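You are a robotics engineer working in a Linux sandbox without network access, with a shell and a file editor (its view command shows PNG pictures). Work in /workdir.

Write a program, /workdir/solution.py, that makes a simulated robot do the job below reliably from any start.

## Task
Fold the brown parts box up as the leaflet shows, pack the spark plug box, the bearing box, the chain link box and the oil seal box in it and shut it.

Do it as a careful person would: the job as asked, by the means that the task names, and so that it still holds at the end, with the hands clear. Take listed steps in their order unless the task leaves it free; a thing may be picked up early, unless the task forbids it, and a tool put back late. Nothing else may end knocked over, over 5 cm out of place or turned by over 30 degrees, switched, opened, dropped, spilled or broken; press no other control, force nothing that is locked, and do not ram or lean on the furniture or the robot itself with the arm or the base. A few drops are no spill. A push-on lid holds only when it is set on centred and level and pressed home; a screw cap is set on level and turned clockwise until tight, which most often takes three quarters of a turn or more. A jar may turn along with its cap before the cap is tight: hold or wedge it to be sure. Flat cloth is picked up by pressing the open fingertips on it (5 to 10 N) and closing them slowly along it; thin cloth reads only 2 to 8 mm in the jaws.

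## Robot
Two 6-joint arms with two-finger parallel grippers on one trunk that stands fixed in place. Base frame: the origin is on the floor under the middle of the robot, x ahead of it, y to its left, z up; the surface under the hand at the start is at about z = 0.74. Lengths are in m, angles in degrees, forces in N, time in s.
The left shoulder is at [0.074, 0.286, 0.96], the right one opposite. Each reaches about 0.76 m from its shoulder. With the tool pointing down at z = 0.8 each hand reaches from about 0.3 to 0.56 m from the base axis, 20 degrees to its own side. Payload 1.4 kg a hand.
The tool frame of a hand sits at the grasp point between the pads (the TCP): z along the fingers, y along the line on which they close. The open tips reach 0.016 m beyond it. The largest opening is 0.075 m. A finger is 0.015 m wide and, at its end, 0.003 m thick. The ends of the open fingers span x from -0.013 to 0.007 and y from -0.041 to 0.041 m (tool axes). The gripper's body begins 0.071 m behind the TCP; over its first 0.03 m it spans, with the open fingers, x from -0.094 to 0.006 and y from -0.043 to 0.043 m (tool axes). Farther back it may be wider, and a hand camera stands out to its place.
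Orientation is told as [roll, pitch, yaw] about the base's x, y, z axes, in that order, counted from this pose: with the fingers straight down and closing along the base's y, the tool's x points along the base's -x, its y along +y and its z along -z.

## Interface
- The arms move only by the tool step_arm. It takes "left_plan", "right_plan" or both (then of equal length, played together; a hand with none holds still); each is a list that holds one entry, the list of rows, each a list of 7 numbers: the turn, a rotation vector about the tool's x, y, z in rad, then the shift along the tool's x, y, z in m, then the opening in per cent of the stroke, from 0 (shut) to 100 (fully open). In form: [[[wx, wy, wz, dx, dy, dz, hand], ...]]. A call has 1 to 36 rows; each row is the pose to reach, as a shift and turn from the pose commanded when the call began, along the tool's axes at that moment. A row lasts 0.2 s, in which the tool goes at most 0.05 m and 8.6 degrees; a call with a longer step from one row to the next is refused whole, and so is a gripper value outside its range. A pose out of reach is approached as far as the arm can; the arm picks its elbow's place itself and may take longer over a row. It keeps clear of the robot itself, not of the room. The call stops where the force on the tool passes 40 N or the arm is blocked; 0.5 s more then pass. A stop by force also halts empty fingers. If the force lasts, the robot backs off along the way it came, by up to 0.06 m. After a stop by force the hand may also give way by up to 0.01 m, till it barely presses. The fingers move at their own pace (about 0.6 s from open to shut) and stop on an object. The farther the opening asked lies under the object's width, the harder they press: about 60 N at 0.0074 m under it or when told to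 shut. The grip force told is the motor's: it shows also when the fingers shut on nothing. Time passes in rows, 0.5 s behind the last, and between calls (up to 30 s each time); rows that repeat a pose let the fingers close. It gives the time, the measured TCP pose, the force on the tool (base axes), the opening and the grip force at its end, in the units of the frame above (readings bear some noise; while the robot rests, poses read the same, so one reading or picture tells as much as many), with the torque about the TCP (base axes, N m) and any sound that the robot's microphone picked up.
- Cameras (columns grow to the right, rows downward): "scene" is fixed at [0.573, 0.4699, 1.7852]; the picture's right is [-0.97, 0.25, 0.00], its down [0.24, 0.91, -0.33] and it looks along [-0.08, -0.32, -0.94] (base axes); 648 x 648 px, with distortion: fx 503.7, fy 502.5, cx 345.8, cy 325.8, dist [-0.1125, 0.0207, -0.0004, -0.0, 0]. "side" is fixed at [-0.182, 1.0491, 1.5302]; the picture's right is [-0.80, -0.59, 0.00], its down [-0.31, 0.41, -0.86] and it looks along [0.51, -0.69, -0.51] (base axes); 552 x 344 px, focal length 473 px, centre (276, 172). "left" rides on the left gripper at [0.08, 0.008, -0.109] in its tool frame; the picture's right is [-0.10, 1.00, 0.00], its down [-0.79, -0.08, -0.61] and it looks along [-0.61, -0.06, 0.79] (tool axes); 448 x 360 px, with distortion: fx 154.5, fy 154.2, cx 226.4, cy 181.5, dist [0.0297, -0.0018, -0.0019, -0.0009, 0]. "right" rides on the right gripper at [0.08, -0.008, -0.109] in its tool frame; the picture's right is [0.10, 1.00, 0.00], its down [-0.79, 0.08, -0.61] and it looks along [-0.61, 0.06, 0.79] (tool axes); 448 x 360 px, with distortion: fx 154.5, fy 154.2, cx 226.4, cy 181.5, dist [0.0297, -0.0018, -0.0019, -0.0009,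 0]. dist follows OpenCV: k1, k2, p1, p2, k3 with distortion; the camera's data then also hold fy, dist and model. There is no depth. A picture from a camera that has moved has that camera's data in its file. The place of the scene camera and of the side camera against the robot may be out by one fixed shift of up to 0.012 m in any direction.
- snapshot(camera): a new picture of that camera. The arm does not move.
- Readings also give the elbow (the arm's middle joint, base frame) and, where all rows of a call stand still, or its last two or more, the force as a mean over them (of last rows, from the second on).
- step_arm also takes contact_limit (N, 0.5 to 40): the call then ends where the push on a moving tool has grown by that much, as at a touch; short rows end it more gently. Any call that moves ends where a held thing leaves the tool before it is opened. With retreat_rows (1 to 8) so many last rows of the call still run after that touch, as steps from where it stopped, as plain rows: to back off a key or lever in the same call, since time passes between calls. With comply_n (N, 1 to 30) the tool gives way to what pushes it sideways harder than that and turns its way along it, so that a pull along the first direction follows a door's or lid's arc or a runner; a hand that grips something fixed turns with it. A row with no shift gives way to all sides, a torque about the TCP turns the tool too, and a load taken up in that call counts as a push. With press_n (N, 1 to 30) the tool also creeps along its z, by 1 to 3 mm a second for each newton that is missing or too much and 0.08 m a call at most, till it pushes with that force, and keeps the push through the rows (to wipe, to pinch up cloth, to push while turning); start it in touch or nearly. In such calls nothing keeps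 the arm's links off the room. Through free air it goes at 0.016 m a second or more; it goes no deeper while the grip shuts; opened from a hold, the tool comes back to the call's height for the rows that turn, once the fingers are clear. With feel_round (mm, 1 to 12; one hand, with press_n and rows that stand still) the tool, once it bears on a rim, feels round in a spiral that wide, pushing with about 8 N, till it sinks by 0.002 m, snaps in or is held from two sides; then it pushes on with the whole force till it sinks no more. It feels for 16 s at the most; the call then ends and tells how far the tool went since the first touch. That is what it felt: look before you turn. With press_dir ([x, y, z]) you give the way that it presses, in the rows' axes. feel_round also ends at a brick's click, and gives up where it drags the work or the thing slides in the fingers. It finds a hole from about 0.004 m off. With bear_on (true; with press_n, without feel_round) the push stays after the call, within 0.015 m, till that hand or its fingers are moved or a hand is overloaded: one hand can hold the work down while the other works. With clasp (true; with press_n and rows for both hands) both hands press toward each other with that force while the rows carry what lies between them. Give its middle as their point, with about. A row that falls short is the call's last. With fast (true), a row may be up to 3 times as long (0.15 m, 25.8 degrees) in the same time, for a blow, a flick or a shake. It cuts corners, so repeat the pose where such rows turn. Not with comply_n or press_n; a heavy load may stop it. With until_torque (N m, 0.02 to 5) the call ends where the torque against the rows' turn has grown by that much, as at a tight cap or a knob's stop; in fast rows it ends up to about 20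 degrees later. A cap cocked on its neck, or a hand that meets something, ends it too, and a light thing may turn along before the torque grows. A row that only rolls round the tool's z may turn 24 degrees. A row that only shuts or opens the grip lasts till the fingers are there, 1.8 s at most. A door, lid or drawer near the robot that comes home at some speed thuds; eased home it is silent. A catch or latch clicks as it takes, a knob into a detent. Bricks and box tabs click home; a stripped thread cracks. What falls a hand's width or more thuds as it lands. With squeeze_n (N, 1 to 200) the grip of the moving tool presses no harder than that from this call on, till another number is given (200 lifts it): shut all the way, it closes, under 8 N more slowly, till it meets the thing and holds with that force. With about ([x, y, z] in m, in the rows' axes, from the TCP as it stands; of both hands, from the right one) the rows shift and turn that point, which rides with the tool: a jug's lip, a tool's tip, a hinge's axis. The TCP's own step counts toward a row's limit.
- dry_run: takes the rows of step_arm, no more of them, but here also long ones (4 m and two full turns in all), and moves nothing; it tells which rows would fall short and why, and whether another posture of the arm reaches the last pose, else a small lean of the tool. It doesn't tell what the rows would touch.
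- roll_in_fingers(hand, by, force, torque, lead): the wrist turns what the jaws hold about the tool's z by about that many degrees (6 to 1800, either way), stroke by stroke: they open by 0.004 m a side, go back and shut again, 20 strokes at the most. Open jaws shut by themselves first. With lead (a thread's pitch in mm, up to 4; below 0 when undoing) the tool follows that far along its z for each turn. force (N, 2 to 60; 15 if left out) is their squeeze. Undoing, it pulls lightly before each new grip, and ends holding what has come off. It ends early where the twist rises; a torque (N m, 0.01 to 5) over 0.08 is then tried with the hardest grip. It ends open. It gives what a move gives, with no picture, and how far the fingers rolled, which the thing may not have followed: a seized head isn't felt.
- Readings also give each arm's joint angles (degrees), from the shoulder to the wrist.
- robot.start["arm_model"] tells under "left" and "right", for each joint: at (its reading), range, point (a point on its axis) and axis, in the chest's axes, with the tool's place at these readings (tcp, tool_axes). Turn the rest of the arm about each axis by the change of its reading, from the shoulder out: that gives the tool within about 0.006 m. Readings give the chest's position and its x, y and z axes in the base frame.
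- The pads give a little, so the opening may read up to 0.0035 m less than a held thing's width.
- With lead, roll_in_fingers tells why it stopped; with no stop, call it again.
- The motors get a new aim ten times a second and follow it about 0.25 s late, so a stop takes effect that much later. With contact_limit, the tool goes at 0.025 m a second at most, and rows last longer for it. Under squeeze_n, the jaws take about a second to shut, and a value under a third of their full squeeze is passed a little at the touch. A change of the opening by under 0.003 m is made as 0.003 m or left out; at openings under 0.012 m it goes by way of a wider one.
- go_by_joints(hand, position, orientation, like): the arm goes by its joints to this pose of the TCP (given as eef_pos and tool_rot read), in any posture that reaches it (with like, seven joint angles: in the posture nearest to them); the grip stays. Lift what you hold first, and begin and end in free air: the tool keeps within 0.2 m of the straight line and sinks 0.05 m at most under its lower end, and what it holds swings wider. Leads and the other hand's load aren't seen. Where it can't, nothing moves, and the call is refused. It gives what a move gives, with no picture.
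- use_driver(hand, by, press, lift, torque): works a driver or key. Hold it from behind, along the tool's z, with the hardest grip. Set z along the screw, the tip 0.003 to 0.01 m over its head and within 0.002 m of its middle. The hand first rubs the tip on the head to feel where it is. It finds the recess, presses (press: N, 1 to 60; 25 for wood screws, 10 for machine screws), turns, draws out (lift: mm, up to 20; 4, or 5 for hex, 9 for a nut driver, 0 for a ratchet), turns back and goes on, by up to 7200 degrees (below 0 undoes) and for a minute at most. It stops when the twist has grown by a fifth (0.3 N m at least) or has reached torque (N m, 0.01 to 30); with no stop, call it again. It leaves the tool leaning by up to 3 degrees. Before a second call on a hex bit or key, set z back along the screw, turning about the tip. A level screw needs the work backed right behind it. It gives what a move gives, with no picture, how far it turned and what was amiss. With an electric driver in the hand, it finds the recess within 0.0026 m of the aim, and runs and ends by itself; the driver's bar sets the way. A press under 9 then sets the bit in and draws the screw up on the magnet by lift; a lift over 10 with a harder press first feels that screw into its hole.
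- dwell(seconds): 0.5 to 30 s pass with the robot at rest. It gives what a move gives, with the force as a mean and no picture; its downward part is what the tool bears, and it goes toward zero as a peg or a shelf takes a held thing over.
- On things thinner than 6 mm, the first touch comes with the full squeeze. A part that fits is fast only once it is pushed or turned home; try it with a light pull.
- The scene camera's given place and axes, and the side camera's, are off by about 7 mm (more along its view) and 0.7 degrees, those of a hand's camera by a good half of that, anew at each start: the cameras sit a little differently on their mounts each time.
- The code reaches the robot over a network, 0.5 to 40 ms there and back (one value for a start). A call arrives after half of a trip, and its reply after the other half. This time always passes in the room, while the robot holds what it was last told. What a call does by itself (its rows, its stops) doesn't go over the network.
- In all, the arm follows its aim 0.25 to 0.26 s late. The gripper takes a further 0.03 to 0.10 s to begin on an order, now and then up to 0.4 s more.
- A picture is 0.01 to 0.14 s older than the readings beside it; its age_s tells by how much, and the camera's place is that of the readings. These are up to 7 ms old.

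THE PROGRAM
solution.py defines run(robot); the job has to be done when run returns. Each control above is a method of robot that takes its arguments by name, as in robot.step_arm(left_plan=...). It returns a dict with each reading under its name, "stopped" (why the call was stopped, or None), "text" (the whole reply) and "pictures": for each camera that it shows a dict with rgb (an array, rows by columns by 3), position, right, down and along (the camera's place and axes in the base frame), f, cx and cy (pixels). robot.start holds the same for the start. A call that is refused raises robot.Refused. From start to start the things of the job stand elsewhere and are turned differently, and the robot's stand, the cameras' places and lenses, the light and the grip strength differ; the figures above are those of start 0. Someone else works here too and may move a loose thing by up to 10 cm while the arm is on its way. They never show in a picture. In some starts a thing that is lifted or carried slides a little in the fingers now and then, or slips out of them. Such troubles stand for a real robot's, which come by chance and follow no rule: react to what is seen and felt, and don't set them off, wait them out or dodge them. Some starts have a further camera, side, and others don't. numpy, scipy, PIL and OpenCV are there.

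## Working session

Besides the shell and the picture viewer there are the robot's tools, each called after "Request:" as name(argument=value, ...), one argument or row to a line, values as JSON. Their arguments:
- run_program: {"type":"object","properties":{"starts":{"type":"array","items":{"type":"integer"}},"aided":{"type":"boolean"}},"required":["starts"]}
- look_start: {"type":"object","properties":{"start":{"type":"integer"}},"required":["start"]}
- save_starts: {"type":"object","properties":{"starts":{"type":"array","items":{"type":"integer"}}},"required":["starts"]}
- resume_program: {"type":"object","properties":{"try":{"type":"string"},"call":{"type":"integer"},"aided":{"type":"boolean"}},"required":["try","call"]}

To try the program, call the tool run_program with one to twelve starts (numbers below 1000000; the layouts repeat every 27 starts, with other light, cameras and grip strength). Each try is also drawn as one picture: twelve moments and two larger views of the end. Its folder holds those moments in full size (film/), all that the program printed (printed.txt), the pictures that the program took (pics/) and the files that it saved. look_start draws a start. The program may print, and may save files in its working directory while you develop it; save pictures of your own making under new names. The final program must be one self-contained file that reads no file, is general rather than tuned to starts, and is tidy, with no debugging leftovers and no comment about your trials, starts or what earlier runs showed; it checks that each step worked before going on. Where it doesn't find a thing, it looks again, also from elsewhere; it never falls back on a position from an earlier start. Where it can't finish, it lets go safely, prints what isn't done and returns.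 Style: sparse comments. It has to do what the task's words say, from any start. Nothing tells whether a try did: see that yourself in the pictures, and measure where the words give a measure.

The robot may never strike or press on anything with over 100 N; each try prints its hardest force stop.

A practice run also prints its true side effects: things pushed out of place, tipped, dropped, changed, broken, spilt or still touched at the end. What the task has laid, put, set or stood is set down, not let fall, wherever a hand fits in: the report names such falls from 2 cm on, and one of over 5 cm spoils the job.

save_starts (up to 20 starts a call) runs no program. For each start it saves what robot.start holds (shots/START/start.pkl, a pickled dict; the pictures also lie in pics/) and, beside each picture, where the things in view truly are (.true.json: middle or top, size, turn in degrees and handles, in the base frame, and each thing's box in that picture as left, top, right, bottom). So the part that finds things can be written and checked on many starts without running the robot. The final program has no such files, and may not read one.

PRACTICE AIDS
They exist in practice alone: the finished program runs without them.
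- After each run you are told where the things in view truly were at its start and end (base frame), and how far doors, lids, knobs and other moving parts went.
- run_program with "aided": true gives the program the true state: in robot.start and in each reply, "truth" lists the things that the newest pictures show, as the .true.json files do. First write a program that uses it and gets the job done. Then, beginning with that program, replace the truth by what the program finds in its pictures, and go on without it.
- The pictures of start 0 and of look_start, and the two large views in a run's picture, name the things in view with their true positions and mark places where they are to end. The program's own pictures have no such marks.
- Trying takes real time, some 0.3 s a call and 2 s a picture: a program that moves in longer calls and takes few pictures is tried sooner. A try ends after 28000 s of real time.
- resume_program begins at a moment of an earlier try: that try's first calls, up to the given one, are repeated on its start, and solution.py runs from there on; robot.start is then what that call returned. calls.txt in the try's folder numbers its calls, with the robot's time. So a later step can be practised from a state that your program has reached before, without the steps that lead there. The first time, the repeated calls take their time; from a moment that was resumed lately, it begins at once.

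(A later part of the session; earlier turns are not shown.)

```bash
cd /workdir; cat dev/lab.py; cat dev/prim.py
```

```text
import sys,pickle,builtins,os,glob
sys.path[:0]=['/workdir/src','/workdir/dev']
from c_arm import *
np.set_printoptions(precision=1,suppress=True,linewidth=200)
NAMES={'inner wall':'inner','wall top':'top','front wall':'front','back wall':'back','lid':'lid','lid flap':'flap'}
for s,n in ((LEFT,'left'),(RIGHT,'right')):
    NAMES.update({n+' side':('side',s),n+' front ear':('front ear',s),n+' back ear':('back ear',s),n+' lid wing':('wing',s)})
def short(k): return k if isinstance(k,str) else 'LR'[k[1]>0]+''.join(w[0] for w in k[0].split())
def log(*a):
    if os.environ.get('DRY'): return builtins.print(*a)
    with open('log.txt','a') as f: builtins.print(*a,file=f)
def truth_state(things,angles=None,B=None):
    angles=dict(angles or {}); seen=[]; P=[];Q=[]
    for t in things or []:
        if 'now' in t: k=NAMES[t['name'][16:]]; angles[k]=t['now']; seen.append((k,t))
    F=fold(angles)
    for k,t in seen:
        if PANELS[k][0]=='bottom': P.append(hinge(k)[1]); Q.append(1000*vec(*t['pivot']))
    for t in things or []:
        if t['name']=='brown parts box':
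            P.append(vec(0,0,MID)); Q.append(1000*vec(*t['centre'])); yaw=t['yaw']
            P=np.array(P);Q=np.array(Q); R=rot(Z,yaw)
            if len(P)>3: R=Rotation.align_vectors(Q-Q.mean(0),P-P.mean(0))[0].as_matrix()
            B=pose(R,Q.mean(0)-R@P.mean(0))
            if abs(B[2,3]-TABLE)<1.5 and B[2,2]>cos(.8): B=flat_pose(B[0,3],B[1,3],yaw_of(B))
    K=[k for k,t in seen]; kids=[(k,1000*vec(*t['pivot'])) for k,t in seen if PANELS[k][0]=='lid' or k=='lid']
    if kids and B is not None and not('lid' in K and 'back' in K):
        free=[k for k in('back','lid') if k not in K]
        def res(x):
            F=fold({**angles,**dict(zip(free,x))}); o=[]
            for k,p in kids:
                ax,h=hinge(k); T=B@F[PANELS[k][0]]; o+=list(cross(T[:3,:3]@ax,p-apply(T,h)))
            return np.r_[o,.001*(x-x0)]
        x0=vec(*[angles.get(k,0) for k in free]); angles.update(zip(free,least_squares(res,x0).x))
    return angles,B,K
class Lab(Rig):
    def __init__(s,robot,start=0,ck=None):
        super().__init__(robot); s.pics=[]; s.n=0
        if ck:
            d=pickle.load(open(sorted(glob.glob(f'/workdir/runs/{ck[0]}_start{start}/ck_{ck[1]}.pkl'))[-1],'rb')); s.__dict__.update(d)
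        else:
            o=pickle.load(open('/workdir/dev/offs.pkl','rb'))
            for a in s.arms.values():
                if (start,a.name) in o: a.offset,a.shift=o[start,a.name][:6],o[start,a.name][6:]
            s.angles,s.B,_=truth_state(robot.start['truth']); s.start={k:v for k,v in robot.start.items()}
            s.clock=0
    def call(s,c,**k):
        s.n+=1; r=super().call(c,**k); s.clock=r.get('clock',s.clock)
        for w in re.findall(r'.{0,60}(?:click|sound|hear|microph).{0,60}',r['text']): log('   SOUND',s.n,c,w)
        if c=='step_arm':
            x=[l for l in r['text'].split('\n') if not l.startswith(('left_','right_','clock','chest','left joints','right joints'))]
            if x: log('   #',s.n,x,[a.force.round() for a in s.arms.values()])
        return r
    def plan(s,side,ways):
        a=s.arms[side]; q=a.goal; E=[]
        for w in ways: q,m,e=a.solve(w.point,w.R,w.tip,q); E.append(round(e))
        if max(E)>4: log('   lean off',a.name,E)
        return super().plan(side,ways)
    def play(s,plans,**o):
        n=max(map(len,plans.values())); Q=lambda k,i: plans[k][min(i,len(plans[k])-1)][0] if k in plans else s.arms[k].q
        g=[gap(s.arms[-1].bulk(Q(-1,i)),s.arms[1].bulk(Q(1,i))) for i in range(n)]
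        if min(g)<25: log(f'   gap {min(g):.0f} at row {np.argmin(g)}/{n}')
        for k in plans:
            c=[min(S[(S[:,2]-S[:,3]<895)&(S[:,0]>60)][:,[0,3]]@(1,-1),default=999) for S in (s.arms[k].bulk(r[0])[:len(HAND)+2*len(FINGER)] for r in plans[k])]
            if min(c)<180: log(f'   body {min(c):.0f} at row {np.argmin(c)}/{n}')
        super().play(plans,**o)
    def room(s,S):
        key=(s.B.tobytes(),tuple(s.angles.values()))
        if getattr(s,'key',None)!=key: s.key=key; s.F={k:s.B@T for k,T in fold(s.angles).items()}
        return min(super().room(S),*[slab_gap(S,T,PANELS[k][3],0,3) for k,T in s.F.items()])
    def expect(s,*a,**k): pass
    def ck(s,name):
        pickle.dump({k:v for k,v in s.__dict__.items() if k not in('robot','pics')},open(f'ck_{name}.pkl','wb')); log('CHECKPOINT',name,'call',s.n)
    def see(s,*cams):
        seen=[]
        for c in cams or ('scene',):
            r=s.call('snapshot',camera=c); s.truth=r['truth']; s.angles,s.B,k=truth_state(r['truth'],s.angles,s.B); seen+=k
            s.pics.append(dict(n=s.n,cam=c,pic=r['pictures'][c],truth=r['truth'],q={k:a.q for k,a in s.arms.items()},width={k:a.width for k,a in s.arms.items()},push={k:a.push for k,a in s.arms.items()}))
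        for p in s.pics[-len(cams or 'x'):]: p.update(angles=dict(s.angles),B=s.B,seen=seen)
        return seen
    def rep(s,tag,side=None,tip=TIP,cams=('scene',)):
        seen=s.see(*cams); o=f'{s.n} t={s.clock} {tag}'
        if side:
            a=s.arms[side]; Bi=inv(s.B)
            o+=f' goal{apply(Bi@a.jacobian(a.goal)[0],tip)} tip{apply(Bi,a.tip(tip))} F{(a.force@s.B[:3,:3]).round()} w{a.width:.1f}'
        log(o,f'box{s.B[:3,3].round()} {yaw_of(s.B):.1f} t{np.degrees(np.arccos(min(1,s.B[2,2]))):.0f}',' '.join(f"{short(k)}={v:.{int(k in('top','inner','front'))}f}{'' if k in seen else '?'}" for k,v in s.angles.items() if abs(v)>1.5))
        if s.B[2,2]<cos(6) and 'tilt' not in tag: raise Failed('box tipped')
    def W(s,p,R,tip=TIP,w=None,push=(0,0,0),v=150): return Way(apply(s.B,p),s.B[:3,:3]@R,tip,w,s.B[:3,:3]@vec(*push),v)
    def go(s,side,*ways,**k): s.move({side:ways},**k)
    def hop(s,side,way):
        s.travel(side,way)
        if s.least>0: log('   route short',round(s.least))
    def here(s,side,tip=TIP): return apply(inv(s.B),s.arms[side].tip(tip))
    def save(s): pickle.dump(dict(start=s.start,pics=s.pics),open('pics.pkl','wb'))
def hand(out=0,back=0,side=LEFT,turn=0):
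    """fingers down; hand leaning `out` to its own side and `back` toward the robot; camera toward the robot turned by `turn` to the outside"""
    return facing((-side*np.tan(np.radians(out)),np.tan(np.radians(back)),-1),rot(Z,side*turn)@-Y)

class Dry(Lab):
    def __init__(s,B,angles={},start=0):
        class R: pass
        R.start=pickle.load(open('/workdir/runs/021_start0/pics.pkl','rb'))['start']; super().__init__(R,start); s.B=B; s.angles=dict(angles)
        for a in s.arms.values(): a.offset*=0; a.shift*=0
    def call(s,c,**k):
        s.n+=1
        for a in s.arms.values(): a.q=a.goal
        return dict(stopped=None)
    def jump(s,side,q): super().jump(side,q); s.arms[side].q=q
    def see(s,*c): return []
    def rep(s,tag,*a,**k): log(tag)
    def ck(s,n): pass
    def expect(s,A={},**k): s.angles.update(A); s.angles.update(k)
from lab import *
def finger(w):
    z=np.arange(16,-72,-2.); t=np.interp(-z,[-16,0,20,38,55,71],[1.4,3.9,8.7,16,26,26]); back=np.maximum(z-19,-70)
    P=[np.c_[x+0*z,s*(w/2+y)+0*z,z] for s in(1,-1) for x in (8,back,(8+back)/2) for y in (0,t)]
    return np.vstack(P)
def inside(name,p,m=0):
    O=np.array(PANELS[name][3],float); E=np.roll(O,-1,0)-O; d=p[:,None,:2]-O
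    c=(E[:,0]*d[...,1]-E[:,1]*d[...,0])/norm(E); a=np.sign(np.sum(O[:,0]*np.roll(O[:,1],-1)-O[:,1]*np.roll(O[:,0],-1)))
    return (a*c>-m).all(1)
def touch(angles,name,x,y,R,tip=TIP,w=0):
    T=fold(angles)[name]; P=apply(T,(x,y,0)); L=apply(inv(T),(finger(w)-tip)@R.T+P)
    k=inside(name,L,.5); return P-T[:3,2]*max(0,L[k,2].max()),T[:3,2]
def hold(b,s,x,y,out=20,back=10,N=20,f=(0,0),turn=0,z=3):
    R=hand(out,back,s,turn); b.held=(s,vec(x,y,z),R)
    b.go(s,b.W(vec(x,y,z)-R[:,2]*70,R,w=0),b.W(vec(x,y,z)-R[:,2]*8,R),b.W((x,y,z),R,v=40),b.W((x,y,z),R,push=(0,0,-N)),b.W((x,y,z),R,push=(*f,-N)))
def unhold(b,up=85):
    s,p,R=b.held; b.go(s,b.W(p,R),b.W(p-R[:,2]*up,R))
def lift(b,s,H,u,L,R,w,F,fmax,top):
    W=b.W; cam=(b.arms[s].name,); H=vec(*H,0); u=vec(*u,0)
    tip=TIP+(0,np.sign(R[:,1]@u)*w/2,0)
    b.go(s,W(H+u*(L+10)+70*Z,R,tip,w),W(H+u*(L+10)+20*Z,R,tip),W(H+u*(L+7)+6*Z,R,tip,v=40),W(H+u*(L+6),R,tip,v=25),W(H+u*L,R,tip,v=20,push=-3*u-2*Z),W(H+u*L,R,tip,push=-3*u-12*Z))
    log('  seat',b.here(s,tip)); z=b.here(s,tip)[2]; ways=[W(H+u*L+z*Z,R,tip,push=-F*u-14*Z)]
    for a in range(0,top+1,5):
        f=min(fmax,a/5); r=u*cos(a)+Z*sin(a); t=Z*cos(a)-u*sin(a); c=u*cos(a/2)+Z*sin(a/2)
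        ways.append(W(H+r*L+z*Z,R,tip,push=-F*min(1,1.3-a/70)*c+f*t,v=20*L/50))
    b.go(s,*ways); b.rep(f'lift{a}',s,tip,cam)
    p=b.here(s,tip); b.go(s,W(p,R,tip),W(H+u*(L+10)+p[2]*.7*Z,R,tip)); b.rep('off',s,tip,cam)
def sweep(b,s,name,x,y,R,A,f=3,v=50,hinge=None,tip=TIP,w=0,lead=0):
    ways=[]
    for a in A:
        p,n=touch({**b.angles,(hinge or name):a},name,x,y,R,tip,w); ways.append(b.W(p+n*lead,R,tip,w,push=f*n,v=v))
    return ways
def side(b,s,hold_s=5,over=140):
    W=b.W; cam=(b.arms[s].name,); k=('side',s)
    b.move({s:[W((s*160,0,90),hand(10,5,s))],-s:[W((-s*40,0,90),hand(22,10,-s),w=0)]})
    hold(b,-s,-s*10,0,22,N=33,f=(s*8,0))
    lift(b,s,(s*96.5,0),(s,0),51.5,hand(8,0,s),30,26,2.5,40)
    R=hand(28,6,s)
    b.go(s,W((s*160,0,22),R,w=0),W((s*156,0,8),R),*sweep(b,s,k,s*138,0,R,[*range(20,over,10),over],f=4)); b.rep('138',s,TIP,cam)
    b.wait(hold_s)
    b.go(s,*sweep(b,s,k,s*140,0,R,(120,100,80,65),f=0),W((s*140,0,80),R)); b.expect({k:78}); b.rep('off',s,TIP,cam+('scene',))
def ear(b,s,e,stops=((-15,0,15,30,45,60,75,90),(105,120,135,150,160))):
    W=b.W; cam=(b.arms[s].name,); k=('front ear' if e<0 else 'back ear',s); I=np.interp; A=dict(b.angles)
    def R(a):
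        if e<0: return hand(I(a,[0,45,90,150],[32,25,12,5]),I(a,[0,45,110,150],[15,28,28,15]),s,I(a,[0,60,120],[-10,-30,0]))
        return hand(I(a,[0,45,90,150],[32,20,8,3]),I(a,[0,45,110,150],[0,0,0,0]),s,0)
    def at(a,f=1.2,v=70):
        p,n=touch({**A,k:a},k,s*I(a,[30,90],[113,128]),e*I(a,[30,90],[120,113]),R(a)); return W(p,R(a),w=0,push=f*n,v=v)
    a0=A.get(k,0)-15; p=apply(inv(b.B),at(a0).point); b.go(s,W(p-R(0)[:,2]*70,R(0),w=0),at(a0))
    for st in stops: b.go(s,*map(at,st)); b.rep(f'ear{st[-1]}',s,TIP,cam)
    b.wait(2)
    w=[at(a,f=0,v=100) for a in range(st[-1]-15,60,-15)]; p=apply(inv(b.B),w[-1].point)
    b.go(s,*w,W(p+Z*60,R(70))); b.expect({k:80}); b.rep('off',s,TIP,cam+('scene',))
def upright(b,s,to=92):
    W=b.W; cam=(b.arms[s].name,); k=('side',s); R=hand(20,6,s)
    b.go(s,W((s*135,-20,85),R),*sweep(b,s,k,s*138,-20,R,(55,70,80,to),f=1.5)); b.rep('pushed',s,TIP,cam)
    b.go(s,*sweep(b,s,k,s*138,-20,R,(70,),f=0),W((s*125,-20,85),R)); b.rep('off',s,TIP,cam)
def drag(b,goal,N=9,mu=1.):
    B=b.B; R={s:rot(Z,-90)@hand(15,10,s) for s in(-1,1)}
    P={s:apply(inv(B),B[:3,3]+rot(Z,-wrap(yaw_of(goal)-yaw_of(B))/2)@vec(0,-s*122,3)) for s in(-1,1)}
    at=lambda s,t,z=0: apply(blend(B,goal,t),P[s])+z*Z
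    b.move({s:[Way(at(s,0,60),R[s],opening=0),Way(at(s,0,8),R[s]),Way(at(s,0),R[s],speed=40),Way(at(s,0),R[s],push=-N*Z)] for s in(-1,1)})
    n=int(max(norm(at(s,1)-at(s,0)) for s in(-1,1))/10)+1
    b.move({s:[Way(at(s,t),R[s],push=-N*Z+mu*N*unit(at(s,t)-at(s,t-.01))) for t in np.linspace(0,1,n+1)[1:]]+[Way(at(s,1),R[s],push=-N*Z),Way(at(s,1),R[s]),Way(at(s,1,70),R[s])] for s in(-1,1)})
    b.rep('dragged')
def front_up(b,s):
    W=b.W; x=s*55; R=hand(14,5,s,90)
    b.go(s,W((s*90,-150,100),hand(5,0,s,45)),W((x,-185,90),R))
    lift(b,s,(x,-71.6),(0,-1),112.4,R,30,24,1.8,45); b.expect(front=30)
def roll(b,s,x=55):
    W=b.W; x=s*x; cam=(b.arms[s].name,); R=hand(16,3,s,90); g=np.sign(R[1,1]); tip=lambda w: TIP+(0,g*(w/2+.7),0)
    A=dict(b.angles); a0=A['front']; assert a0>5
    def at(a,phi,w=60,f=2,r=38,v=60):
        p,n=touch({**A,'front':a,'top':(t:=np.interp(phi,[0,40,90,120,180],[0,26,72,85,90])),'inner':phi-t},'inner',x,-129.4-r,R,tip(w),w); return W(p,R,tip(w),w,push=f*n,v=v)
    phi=A.get('top',0)+A.get('inner',0)
    def edge(a,out=0,up=0,f=3):
        Ra=hand(16,np.interp(a,[40,90],[16,3]),s,90); E=on_card({**A,'front':a},'inner',x,-184)
        d=np.interp(a,[15,90],[12,18]); return W(E+Ra[:,2]*d+(0,-out-1.5-.12*d,up),Ra,TIP,0,push=(0,f*(out==0),f*cos(a)*(out==0)),v=70)
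    b.go(s,edge(a0,12,40),edge(a0,12),*[edge(a) for a in np.linspace(a0,90,9)]); b.rep('up',s,TIP,cam+('scene',))
    b.go(s,*[at(88,k,f=3,w=min(60,10+k)) for k in (30,45,60)]); b.rep('60',s,tip(60),cam)
    b.go(s,*[at(88,k,f=4) for k in (75,88)]); b.rep('88',s,tip(60),cam)
    def arc(phi,r=44,f=4,pull=3,v=50):
        d=Y*sin(phi)+Z*cos(phi); n=Y*cos(phi)-Z*sin(phi); P=vec(x,-65,53)+r*d-1.5*n; w=float(np.clip(P[1]+79,12,60))
        return W(P,R,tip(w),w,push=f*n+pull*d,v=v)
    b.go(s,arc(90),arc(105)); b.rep('105',s,tip(b.arms[s].width),cam)
    b.go(s,arc(120),arc(135)); b.rep('135',s,tip(b.arms[s].width),cam)
    b.go(s,arc(150),arc(160)); b.rep('160',s,tip(b.arms[s].width),cam)
    b.go(s,arc(170),arc(180)); b.rep('180',s,tip(b.arms[s].width),cam); b.ck('180')
    rock(b,s,x)
def rock(b,s,x):
    W=b.W; cam=(b.arms[s].name,); R=hand(16,2,s,90)
    for a in (0,6,-6,-12,-18,0):
        b.go(s,*[W((x,-68.5,10),rot(X,a)@R,TIP,0)]*(3 if a else 4),squeeze_n=200); b.rep(f'rock{a}',s,TIP,cam)
    b.go(s,W((x,-68,10),R,TIP,30),squeeze_n=200); b.rep('open',s,TIP,cam)
    b.go(s,W((x,-68,100),R,TIP,30)); b.rep('up',s,TIP,cam+('scene',))
def which(robot): return {0.434:0,0.424:19,0.458:23}[robot.start['truth'][0]['centre'][0]]
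def tilt(b,s,e,deg=50,back=-3,y=0,N=30):
    W=b.W; cam=(b.arms[s].name,); k=('side',s); a=b.angles[k]; O=vec(0,0,0)
    def at(a,M=np.eye(4),r=30,**kw):
        T=M@turn_about(*hinge(k),a-90); R=facing((0,np.tan(np.radians(back)),-1),-Y)
        return W(apply(T,(s*96.5,y,1.5+r)),T[:3,:3]@R,O,**kw)
    b.go(s,at(a,r=100,w=36),at(a,r=60),at(a,v=80))
    b.go(s,*[at(90,w=0)]*5,squeeze_n=N); b.rep('grip',s,O,cam)
    M=lambda t: turn_about(-e*X,vec(0,e*71.6,0),t)
    B=b.B
    b.go(s,*[at(90,M(t),push=-3*Z) for t in np.linspace(0,deg,8)[1:]]); b.rep('tilted',s,O,cam+('scene',)); b.B=B
    b.go(s,*[at(90,M(t),push=-1*Z) for t in np.linspace(deg,0,8)[1:]],at(90,w=30),at(90,r=100),squeeze_n=200); b.rep('down',s,O,cam+('scene',))
def shift(b,s,goal,y=0,N=30):
    W=b.W; cam=(b.arms[s].name,); k=('side',s); O=vec(0,0,0); R=hand(0,8,s); B=b.B
    at=lambda r=30,**kw: W((s*96.5,y,1.5+r),R,O,**kw)
    b.go(s,at(100,w=36),at(60),at(v=80)); b.go(s,*[at(w=0)]*5,squeeze_n=N)
    ways=[]
    for t in np.linspace(0,1,8)[1:]: b.B=blend(B,goal,t); ways.append(at(v=100))
    b.go(s,*ways); b.go(s,at(w=36),at(36),at(100),squeeze_n=200); b.rep('shifted',s,O,cam+('scene',))
O=vec(0,0,0)
def rais(b,s):
    W=b.W; cam=(b.arms[s].name,); A=dict(b.angles); R=hand(48,12,s)
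    def at(a,l=0,f=2.5,dx=0,gap=0):
        p,n=touch({**A,'back':a,'lid':l},'lid' if 0 else ('wing',s),s*116,212,R); return W(p+(s*dx,0,0)-n*gap,R,w=0,push=f*n,v=100)
    a0=A['back']; p=apply(inv(b.B),at(a0,gap=5).point)
    b.go(s,W(p+(s*40,0,70),R,w=0),at(a0,0,0,30,5),at(a0,0,0,0,5),*[at(a) for a in np.linspace(a0,90,9)],at(90,8)); b.rep('raised',s,TIP,cam+('scene',))
< truncated lines 234-249 >
...{**A,('wing',s):a})['wing',s]; R=T[:3,:3]@R0(s); return W(apply(T,(s*122,218,1.5))-R[:,2]*up,R,TIP,**k)
    a0={s:A.get(('wing',s),0) for s in S}
    for s in S: b.hop(s,at(s,a0[s],60))
    b.move({s:[at(s,a0[s],60,w=40),at(s,a0[s],v=80)] for s in S}); b.move({s:[at(s,a0[s],w=0)]*5 for s in S},squeeze_n=25); b.rep('grip',RIGHT,TIP,cams)
    b.move({s:[at(s,a) for a in np.linspace(a0[s],100,11)[1:]] for s in S}); b.rep('twist',RIGHT,TIP,cams+('scene',))
    b.move({s:[at(s,a) for a in (85,70,55)]+[at(s,55,w=30)]*2+[at(s,55,55)] for s in S},squeeze_n=200); b.rep('off',RIGHT,TIP,cams+('scene',)); b.ck('twisted')
    pinch_wings(b)
def pinch_wings(b):
    W=b.W; A=dict(b.angles); S=(LEFT,RIGHT); cams=('left','right'); T=fold(A)['lid']
    def at(s,u,n,up=0,back=6,**k):
        R=T[:3,:3]@facing((-s*sin(30),-cos(30),0),s*X)
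        return W(apply(T,(s*(92.5+u),220,(n-back)/2))-R[:,2]*up,R,TIP,w=n+back,**k)
    b.move({s:[at(s,45,14,55),at(s,45,14,v=80)] for s in S})
    for st in ([(30,20),(15,25),(0,27)],[(-12,25),(-22,20)],[(-26,10),(-26,-6),(-26,-6),(-26,-6)]):
        b.move({s:[at(s,*p,v=60) for p in st] for s in S}); b.rep(f'pinch{st[-1]}',RIGHT,TIP,cams)
    b.move({s:[at(s,-22,20),at(s,-12,25),at(s,10,27),at(s,25,27),at(s,25,27,60)] for s in S}); b.rep('off',RIGHT,TIP,cams+('scene',))
def wing(b,s,to=110):
    W=b.W; cam=(b.arms[s].name,); k=('wing',s); b.see(*cam,'scene'); A=dict(b.angles)
    R0=facing((-s*sin(35),-cos(35),0),s*X)
    def at(a,up=0,**kw):
        T=fold({**A,k:a})[k]; R=T[:3,:3]@R0; return W(apply(T,(s*120,216,1.5))-R[:,2]*up,R,TIP,**kw)
    a0=A.get(k,0)
    b.hop(s,at(a0,60)); b.go(s,at(a0,60,w=40),at(a0,v=80)); b.go(s,*[at(a0,w=0)]*5,squeeze_n=25); b.rep('grip',s,TIP,cam)
    b.go(s,*[at(a) for a in np.linspace(a0,to,11)[1:]]); b.rep('twist',s,TIP,cam)
    b.go(s,*[at(a) for a in (90,75,60)],*[at(60,w=30)]*2,at(60,55),squeeze_n=200); b.expect({k:58}); b.rep('off',s,TIP,cam+('scene',))
    T=fold(b.angles)['lid']; R=T[:3,:3]@R0
    def on(u,n,up=0,back=6,**kw): return W(apply(T,(s*(92.5+u),220,(n-back)/2))-R[:,2]*up,R,TIP,w=n+back,**kw)
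    b.go(s,on(45,20,55),on(45,20,v=80))
    for st in ([(25,24),(10,27),(0,27)],[(-12,25),(-22,20)],[(-26,10),(-26,-6),(-26,-6),(-26,-6)]):
        b.go(s,*[on(*p,v=60) for p in st]); b.rep(f'pinch{st[-1]}',s,TIP,cam)
    b.go(s,on(-24,15),on(-18,25),on(-5,32),on(15,32),on(30,32),on(30,32,60)); b.expect({k:96}); b.rep('off',s,TIP,cam+('scene',))

def shut(b,s):
    W=b.W; A=dict(b.angles); cams=('scene','left','right'); Ra=hand(35,30,-s,90); Rb=hand(35,12,s,60)
    def lid(a,l,r=105,f=2,gap=0,v=80):
        p,n=touch({**A,'back':a,'lid':l},'lid',s*20,122.7+r,Rb); return W(p-n*gap,Rb,w=0,push=f*n,v=v)
    def flap(l,a,f=3,gap=0,y=293):
        p,n=touch({**A,'back':86,'lid':l+4,'flap':a},'flap',-s*15,y,Ra); return W(p-n*gap,Ra,w=0,push=f*n,v=60)
    a0,l0,f0=A['back'],A['lid'],A['flap']
    b.go(-s,W((-s*60,-110,130),Ra,w=0),W((-s*15,-85,60),Ra),W((-s*15,-77,42),Ra,v=50))
    p=apply(inv(b.B),lid(a0,l0,gap=15).point); b.hop(s,W(p+(s*30,10,70),Rb)); b.go(s,W(p+(s*30,10,70),Rb,w=0),W(p,Rb)); b.rep('behind',s,TIP,cams)
    b.go(s,*[lid(a,l0) for a in np.linspace(a0,90,7)]); b.rep('back up',s,TIP,cams)
    b.go(s,*[lid(90,l,f=3) for l in np.linspace(l0,62,4)]); b.rep('e28',s,TIP,cams); b.ck('e28')
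    b.go(-s,W((-s*15,-100,60),Ra),flap(62,f0,0,15),*[flap(62,a) for a in np.linspace(f0,104,5)]); b.rep('flap in',-s,TIP,cams)
    b.move({s:[lid(90,l,f=8,v=30) for l in (66,70,74,78)],-s:[W((-s*15,-59,62),Ra,push=3*Y,v=30)]*4}); b.rep('e12',-s,TIP,cams)
    b.go(-s,W((-s*25,-85,70),Ra),W((-s*70,-100,130),Ra)); b.rep('A off',s,TIP,cams)
    b.go(s,*[lid(90,l,f=10,v=30) for l in (82,86,90)],lid(90,90,f=15)); b.rep('e0',s,TIP,cams)
    b.go(s,lid(90,90,f=0),lid(90,90,f=0,gap=30),W((s*120,0,150),Rb)); b.rep('off',s,TIP,cams); b.wait(5); b.rep('later',s,TIP,cams+('side',))
def flat(b,s,k,over):
    W=b.W; cam=(b.arms[s].name,); b.see('scene',*cam); a0=b.angles['back']; A={}; B=b.B; I=np.interp
    Ra=hand(28,22,-s); xa,ya=(s*10,165) if k=='flap' else (s*10,190)
    if k=='flap': x,y=s*60,286; Rb=lambda a: hand(I(a,[30,90],[55,45]),I(a,[0,60],[22,12]),s)
    else: x,y=s*124,205; Rb=lambda a: hand(I(a,[30,120],[42,25]),20,s)
    def press(a,gap=0,N=0,v=80):
        T=fold({'back':a})['lid']; return W(apply(T,(xa,ya,3+gap)),Ra,w=0,push=-N*Z,v=v)
    def at(a,f=3,gap=0):
        p,n=touch({k:a},k,x,y,Rb(a)); p=p-n*gap; p[2]=max(p[2],3); return W(p,Rb(a),w=0,push=f*n,v=70)
    p=vec(x,y,5)
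    b.hop(s,W((s*175,y-25,70),Rb(0))); b.hop(-s,press(a0,70))
    b.move({s:[W((s*175,y-25,70),Rb(0),w=0),W((s*150,y,20),Rb(0)),W(p,Rb(0),v=80)],-s:[press(a0,70),press(a0,30),press(a0,10)]})
    b.go(-s,*[press(a) for a in np.linspace(a0,0,5)],press(0,N=18)); b.rep('flat',-s,TIP,cam+('scene',)); b.B=B
    b.go(s,*[at(a) for a in (*range(40,over,10),over)],*([at(over,12)]*2 if over>150 else [])); b.rep('over',s,TIP,cam); b.B=B
    w=[at(a,0) for a in range(over-15,int(.55*over-25),-15)]; p=apply(inv(B),w[-1].point)
    b.move({s:w+[W(p+(s*70,0,50),Rb(60))]}); b.go(-s,*[press(a) for a in np.linspace(0,a0+5,5)],press(a0,70)); b.rep('off',s,TIP,cam+('scene',))

ITEMS={'bearing box':((46,46,18),(-55,22,90)),'spark plug box':((23,88,22),(-35,-32,90)),'chain link box':((36,60,18),(8,41,90)),'oil seal box':((50,54,17),(50,-19,90))}
def rect(a,b): return [(-a/2,-b/2),(a/2,-b/2),(a/2,b/2),(-a/2,b/2)]
def items(b):
    b.items=getattr(b,'items',{})
    for t in b.start['truth']+list(getattr(b,'truth',[])):
        if t['name'] in ITEMS: c=1000*vec(*t['centre']); b.items[t['name']]=flat_pose(c[0],c[1],t['yaw'],1000*t['foot_top_z'][0])
def pack(b,name,N=12):
    s=RIGHT; arm=b.arms[s]; size,(x,y,t)=ITEMS[name]; T=b.items[name]; S=b.B@flat_pose(x,y,t,3); C=[]
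    for turn in (0,90,180,270):
        if turn%180 and abs(size[0]-size[1])>1: continue
        for lean in (20,10,0):
            R=hand(lean,0,s,90); G=rot(Z,turn-t)@R
            e=[arm.solve(apply(F,(0,0,4)),F[:3,:3]@M,TIP,vec(0,20,90,0,90,0)*0+arm.goal) for F,M in ((T,G),(S,rot(Z,-t)@R))]
            C.append((sum(k[1]+k[2] for k in e)+abs(lean-18)*.15,turn,lean,G,R))
    c,turn,lean,G,R=min(C,key=lambda k:k[0]); w=abs(G[:2,1])@size[:2]; log(name,'cost',round(c,1),turn,lean,w)
    P=lambda h,**k: Way(apply(T,(0,0,7+h)),T[:3,:3]@G,**k); Q=lambda h,**k: Way(apply(b.B,(x,y,10+h)),b.B[:3,:3]@R,**k)
    b.hop(s,P(60,opening=min(75,w+22))); b.rep('hover',s,TIP,('right',)); b.go(s,P(20),P(0,speed=60)); b.go(s,*[P(0,opening=0)]*6,squeeze_n=N); b.rep('grip',s,TIP,('right',))
    b.go(s,P(75)); b.hop(s,Q(75)); b.rep('over',s,TIP,('right','scene')); b.go(s,Q(15),Q(0,speed=40),Q(0,push=-2*Z)); b.go(s,*[Q(0,opening=w+8)]*2,Q(75,speed=100)); b.rep('placed',s,TIP,('right','scene')); items(b)
    D=inv(b.B)@b.items[name]; log('  at',D[:3,3],round(yaw_of(D)))

def follow(b,at,stops,f,fmax,tag=''):
    """at[s](a,f)->(Way,n)"""
    f={s:f for s in at}
    for st in stops:
        b.move({s:[at[s](a,f[s])[0] for a in st] for s in at})
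        for s in at:
            w,n=at[s](st[-1],f[s]); f[s]=float(np.clip(f[s]+.8*b.arms[s].lacking(w,b.B[:3,:3]@n),0,fmax))
        log('  ',tag,st[-1],{s:(round(f[s],1),b.here(s)) for s in at})
    return f
def flap(b,s,over=120):
    W=b.W; cam=(b.arms[s].name,); b.see('scene',*cam); a0=b.angles['back']; B=b.B; I=np.interp; k='flap'
    Ra=hand(28,22,-s); x,y=s*58,294; Rb=lambda a: hand(I(a,[30,90],[55,45]),I(a,[0,60],[22,12]),s)
    def press(a,gap=0,N=0,v=80): return W(apply(fold({'back':a})['lid'],(s*10,165,3+gap)),Ra,w=0,push=-N*Z,v=v)
    def at(a,f=3):
        p,n=touch({k:a},k,x,y,Rb(a)); p[2]=max(p[2],3); return W(p,Rb(a),w=0,push=f*n,v=70),n
    b.hop(s,W((s*120,y,20),Rb(0),w=0)); b.hop(-s,press(a0,40))
    b.move({s:[W((x,y,4),Rb(0),v=80)],-s:[press(a0,10)]})
    b.go(-s,*[press(a) for a in np.linspace(a0,0,5)],press(0,N=18)); b.rep('flat',-s,TIP,cam+('scene',))
    follow(b,{s:at},[(40,50,60),(70,80,90),(100,110),(over,),(over,)],5,14); b.rep('over',s,TIP,cam)
    w=[at(a,0)[0] for a in range(over-15,int(.55*over-25),-15)]; p=apply(inv(B),w[-1].point)
    b.move({s:w+[W(p+(s*70,0,50),Rb(60))]}); b.go(-s,press(0),press(0,70)); b.rep('off',s,TIP,cam+('scene',))
def clap(b):
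    W=b.W; S=(LEFT,RIGHT); cams=('left','right'); b.see('scene',*cams); a0=b.angles['back']; I=np.interp; y=200
    def at(s,a,f=0,back=None,out=0,up=0):
        back=I(a,[0,30],[a0,0]) if back is None else back; R=hand(I(a,[0,90,150],[30,28,22]),22,s); k=('wing',s); A={'back':back,k:a}
        if a<70:
            p=apply(fold(A)[k],(s*135,y,0))+(0,0,-I(a,[0,70],[6,9])); n=-s*X
        else: p,n=touch(A,k,s*124,y,R)
        return W(p+(s*out,0,up),R,w=0,push=f*n,v=70),n
    for s in S: b.hop(s,at(s,0,out=15,up=30)[0])
    b.move({s:[at(s,0,out=10)[0],at(s,0,out=2)[0]] for s in S}); b.rep('near',RIGHT,TIP,cams)
    AT={s:(lambda a,f,s=s: at(s,a,f)) for s in S}
    follow(b,AT,[(0,8,16,24,32,40)],5,10); b.rep('40',RIGHT,TIP,cams)
    follow(b,AT,[(50,60,75,90),(105,120,135),(150,160,170,176)],4,10); b.move({s:[at(s,176,12)[0]]*2 for s in S}); b.rep('176',RIGHT,TIP,cams)
    b.move({s:[at(s,a,2)[0] for a in (165,150,135,125)] for s in S}); b.ck('clapped')
    b.move({s:[at(s,125,2,back=a)[0] for a in np.linspace(0,70,8)] for s in S}); b.rep('raised',RIGHT,TIP,cams+('scene',))
    b.move({s:[at(s,125,1,back=a)[0] for a in (60,45,30)]+[at(s,100,0,30)[0],at(s,80,0,30,15)[0]] for s in S}); b.rep('off',RIGHT,TIP,cams+('scene',))
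def crease(b,s,k,over):
    W=b.W; cam=(b.arms[s].name,); b.see('scene',*cam); a0=b.angles['back']; B=b.B; I=np.interp; Ra=hand(28,22,-s)
    if k=='flap': x,y,ya=s*58,294,165; Rb=lambda a: hand(I(a,[30,90],[55,45]),I(a,[0,60],[22,12]),s); st=[(40,50,60),(70,80,90),(100,110),(over,)]
    else: x,y,ya=s*124,205,175; Rb=lambda a: hand(I(a,[30,120],[42,25]),20,s); st=[(40,50,60),(70,85,100),(115,130,145),(160,170,over)]
    def press(a,gap=0,N=0,v=80): return W(apply(fold({'back':a})['lid'],(0,ya,3+gap)),Ra,w=0,push=-N*Z,v=v)
    def at(a,f=3):
        p,n=touch({k:a},k,x,y,Rb(a)); p[2]=max(p[2],3); return W(p,Rb(a),w=0,push=f*n,v=70),n
    b.hop(s,W((s*max(abs(x)+35,110),y,20),Rb(0),w=0)); b.hop(-s,press(a0,40))
    b.move({s:[W((x,y,4),Rb(0),v=80)],-s:[press(a0,10)]})
    b.go(-s,*[press(a) for a in np.linspace(a0,0,5)],press(0,N=18)); b.rep('flat',-s,TIP,cam+('scene',))
    follow(b,{s:at},st,5,14)
    if over>170: b.go(s,*[at(over,14)[0]]*2)
    b.rep('over',s,TIP,cam)
    w=[at(a,0)[0] for a in range(over-15,int(.55*over-25),-15)]; p=apply(inv(B),w[-1].point)
    b.move({s:w+[W(p+(s*40,0,30),Rb(60))]}); b.go(-s,press(0),press(0,70)); b.expect({k:.59*over-9.5},back=3); b.rep('off',s,TIP,cam+('scene',))
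def hoist(b,s,top=60):
    W=b.W; cam=(b.arms[s].name,); A=dict(b.angles); a0=A['back']; R=hand(52,15,s)
    def at(a,gap=0,f=0,dx=0):
        p,n=touch({**A,'back':a},'flap',s*58,280,R); return W(p-n*gap+(s*dx,0,0),R,w=0,push=f*n,v=90)
    b.hop(s,at(a0,12,0,45)); b.go(s,at(a0,8),at(a0,0),*[at(a,0,1.5) for a in np.linspace(a0+5,top,7)]); b.rep('hoisted',s,TIP,cam+('scene',))
    r=.59*top-16; b.go(s,*[at(a) for a in np.linspace(top-10,r,4)],at(r,12),at(r,12,0,45)); b.expect(back=r); b.rep('off',s,TIP,cam+('scene',))
def close(b,s,resume=False):
    W=b.W; cams=('scene','left','right'); b.see(*cams); A=dict(b.angles); I=np.interp; a0=A['back']
    Rh=hand(55,10,-s); Ra=hand(35,20,-s,90)
    def lid(t,f=2,gap=0,dx=0,v=80):
        R=hand(I(t,[90,152,175],[55,38,15]),I(t,[10,80],[15,0]),s)
        p,n=touch({**A,'back':min(t,90),'lid':max(t-90,0)},'lid',s*I(t,[80,120],[78,35]),122.7+85,R); p=p-n*gap+(s*dx,0,0); p[2]=max(p[2],4)
        return W(p,R,w=0,push=f*n,v=v),n
    def flap(l,a,f=3,gap=0,r=28):
        p,n=touch({**A,'back':86,'lid':l+4,'flap':a},'flap',-s*0,255.1+r,Ra); return W(p-n*gap,Ra,w=0,push=f*n,v=60),n
    h=vec(-s*87,-45,52)
    if resume: return tuck(b,s,lid,flap,h,Rh,Ra)
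    b.hop(-s,W(h+(-s*10,0,30),Rh,w=0)); b.go(-s,W(h+3*Z,Rh,v=60),W(h,Rh,push=-22*Z))
    b.hop(s,lid(a0,0,4,40)[0]); b.go(s,lid(a0,0,4)[0]); b.rep('under',s,TIP,cams)
    b.go(s,*[lid(t,1.5)[0] for t in np.linspace(a0,90,8)]); b.rep('back up',s,TIP,cams)
    b.go(s,*[lid(t,2.5)[0] for t in (100,110,120,130)]); b.rep('e50',s,TIP,cams)
    follow(b,{s:lid},[(138,145),(152,)],3,8); b.rep('e28',s,TIP,cams); b.ck('e28')
    tuck(b,s,lid,flap,h,Rh,Ra)
def tuck(b,s,lid,flap,h,Rh,Ra):
    W=b.W; cams=('scene','left','right'); f0=b.angles['flap']
    b.go(-s,W(h,Rh),W(h+(-s*45,-15,20),Rh)); b.rep('free',s,TIP,cams)
    b.hop(-s,flap(62,f0,0,20)[0]); follow(b,{-s:lambda a,f: flap(62,a,f)},[(f0,75,85),(97,110)],4,8); b.rep('flap in',-s,TIP,cams)
    b.move({s:[lid(90+l,4,v=30)[0] for l in (67,72,76)],-s:[flap(l,a,4)[0] for l,a in ((67,110),(72,108),(76,102))]}); b.rep('e16',-s,TIP,cams)
    p=b.here(-s); b.go(-s,W(p+(0,-25,10),Ra),W(p+(-s*50,-30,60),Ra)); b.rep('A off',s,TIP,cams)
    follow(b,{s:lid},[(168,172),(176,180),(180,)],6,20); b.go(s,*[lid(180,20)[0]]*2); b.rep('e0',s,TIP,cams)
    b.go(s,lid(180,0)[0],lid(180,0,15)[0],lid(180,0,70,40)[0]); b.rep('off',s,TIP,cams); b.wait(10); b.rep('later',s,TIP,cams+('side',))
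def tuck2(b,s):
    W=b.W; cams=('scene','left','right'); A=dict(b.angles); f0=A['flap']; Rh=hand(55,10,-s); Ra=hand(35,20,-s,90); h=vec(-s*87,-45,52)
    def lid(e,r,f,fy=0,gap=0,out=38,v=60):
        R=hand(out,0,s); p,n=touch({**A,'back':87,'lid':93-e},'lid',s*25,122.7+r,R); return W(p-n*gap,R,w=0,push=f*n+fy*Y,v=v),n
    def flap(e,a,f=3,gap=0,r=30,up=0):
        p,n=touch({**A,'back':86,'lid':94-e,'flap':a},'flap',0,255.1+r,Ra); return W(p-n*gap,Ra,w=0,push=f*n+up*Z,v=60),n
    r=45
    b.go(s,*[lid(29,k,150/k,80/k)[0] for k in (75,60,r)],lid(29,r,3.5,-1)[0]); b.rep('slid',s,TIP,cams)
    b.go(-s,W(h,Rh),W(h+(-s*45,-15,20),Rh)); b.rep('free',s,TIP,cams); e0=180-b.angles['back']-b.angles['lid']
    b.hop(-s,flap(e0,f0,0,20,33)[0]); b.go(-s,flap(e0,f0,0,2,33)[0])
    b.move({s:[lid(29,r,f,-g)[0] for f,g in ((3.5,1),(4.5,2),(6.5,3),(8,3.5))],-s:[flap(e0+k,a,2+k,0,33,k*.4)[0] for k,a in enumerate((75,87,98,106))]}); b.rep('flap in',-s,TIP,cams); b.ck('flapin')
    b.move({s:[lid(e,r,f,-3,v=20)[0] for e,f in ((24,11),(19,14))],-s:[flap(e,a,f,0,k)[0] for e,a,k,f in ((25,106,33,5),(20,105,33,5))]}); b.rep('e20',-s,TIP,cams)
    for f in (18,22):
        b.go(s,lid(12,r,f,-2,v=20)[0]); b.rep(f'press{f}',s,TIP,cams)
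    if b.angles['back']+b.angles['lid']<164: raise Failed('not in')
    p=b.here(-s); b.move({s:[lid(12,r,10)[0]]*2,-s:[W(p+(0,-22,5),Ra),W(p+(-s*10,-22,45),Ra)]}); b.rep('A off',s,TIP,cams)
    Rp=hand(28,15,-s,90); top=lambda z,f=0: W((-s*15,-45,54.5+z),Rp,push=-f*Z,v=60)
    b.move({-s:[top(35),top(20),top(8,5),top(0,12),top(0,15)],s:[lid(4,r,5)[0]]*5}); b.rep('e0',s,TIP,cams)
    b.move({-s:[top(0),top(15),top(70)],s:[lid(0,r,0)[0],lid(0,r,0,gap=15)[0],lid(0,r,0,gap=70)[0]]}); b.rep('off',s,TIP,cams); b.wait(20); b.rep('later',s,TIP,cams+('side',))
```

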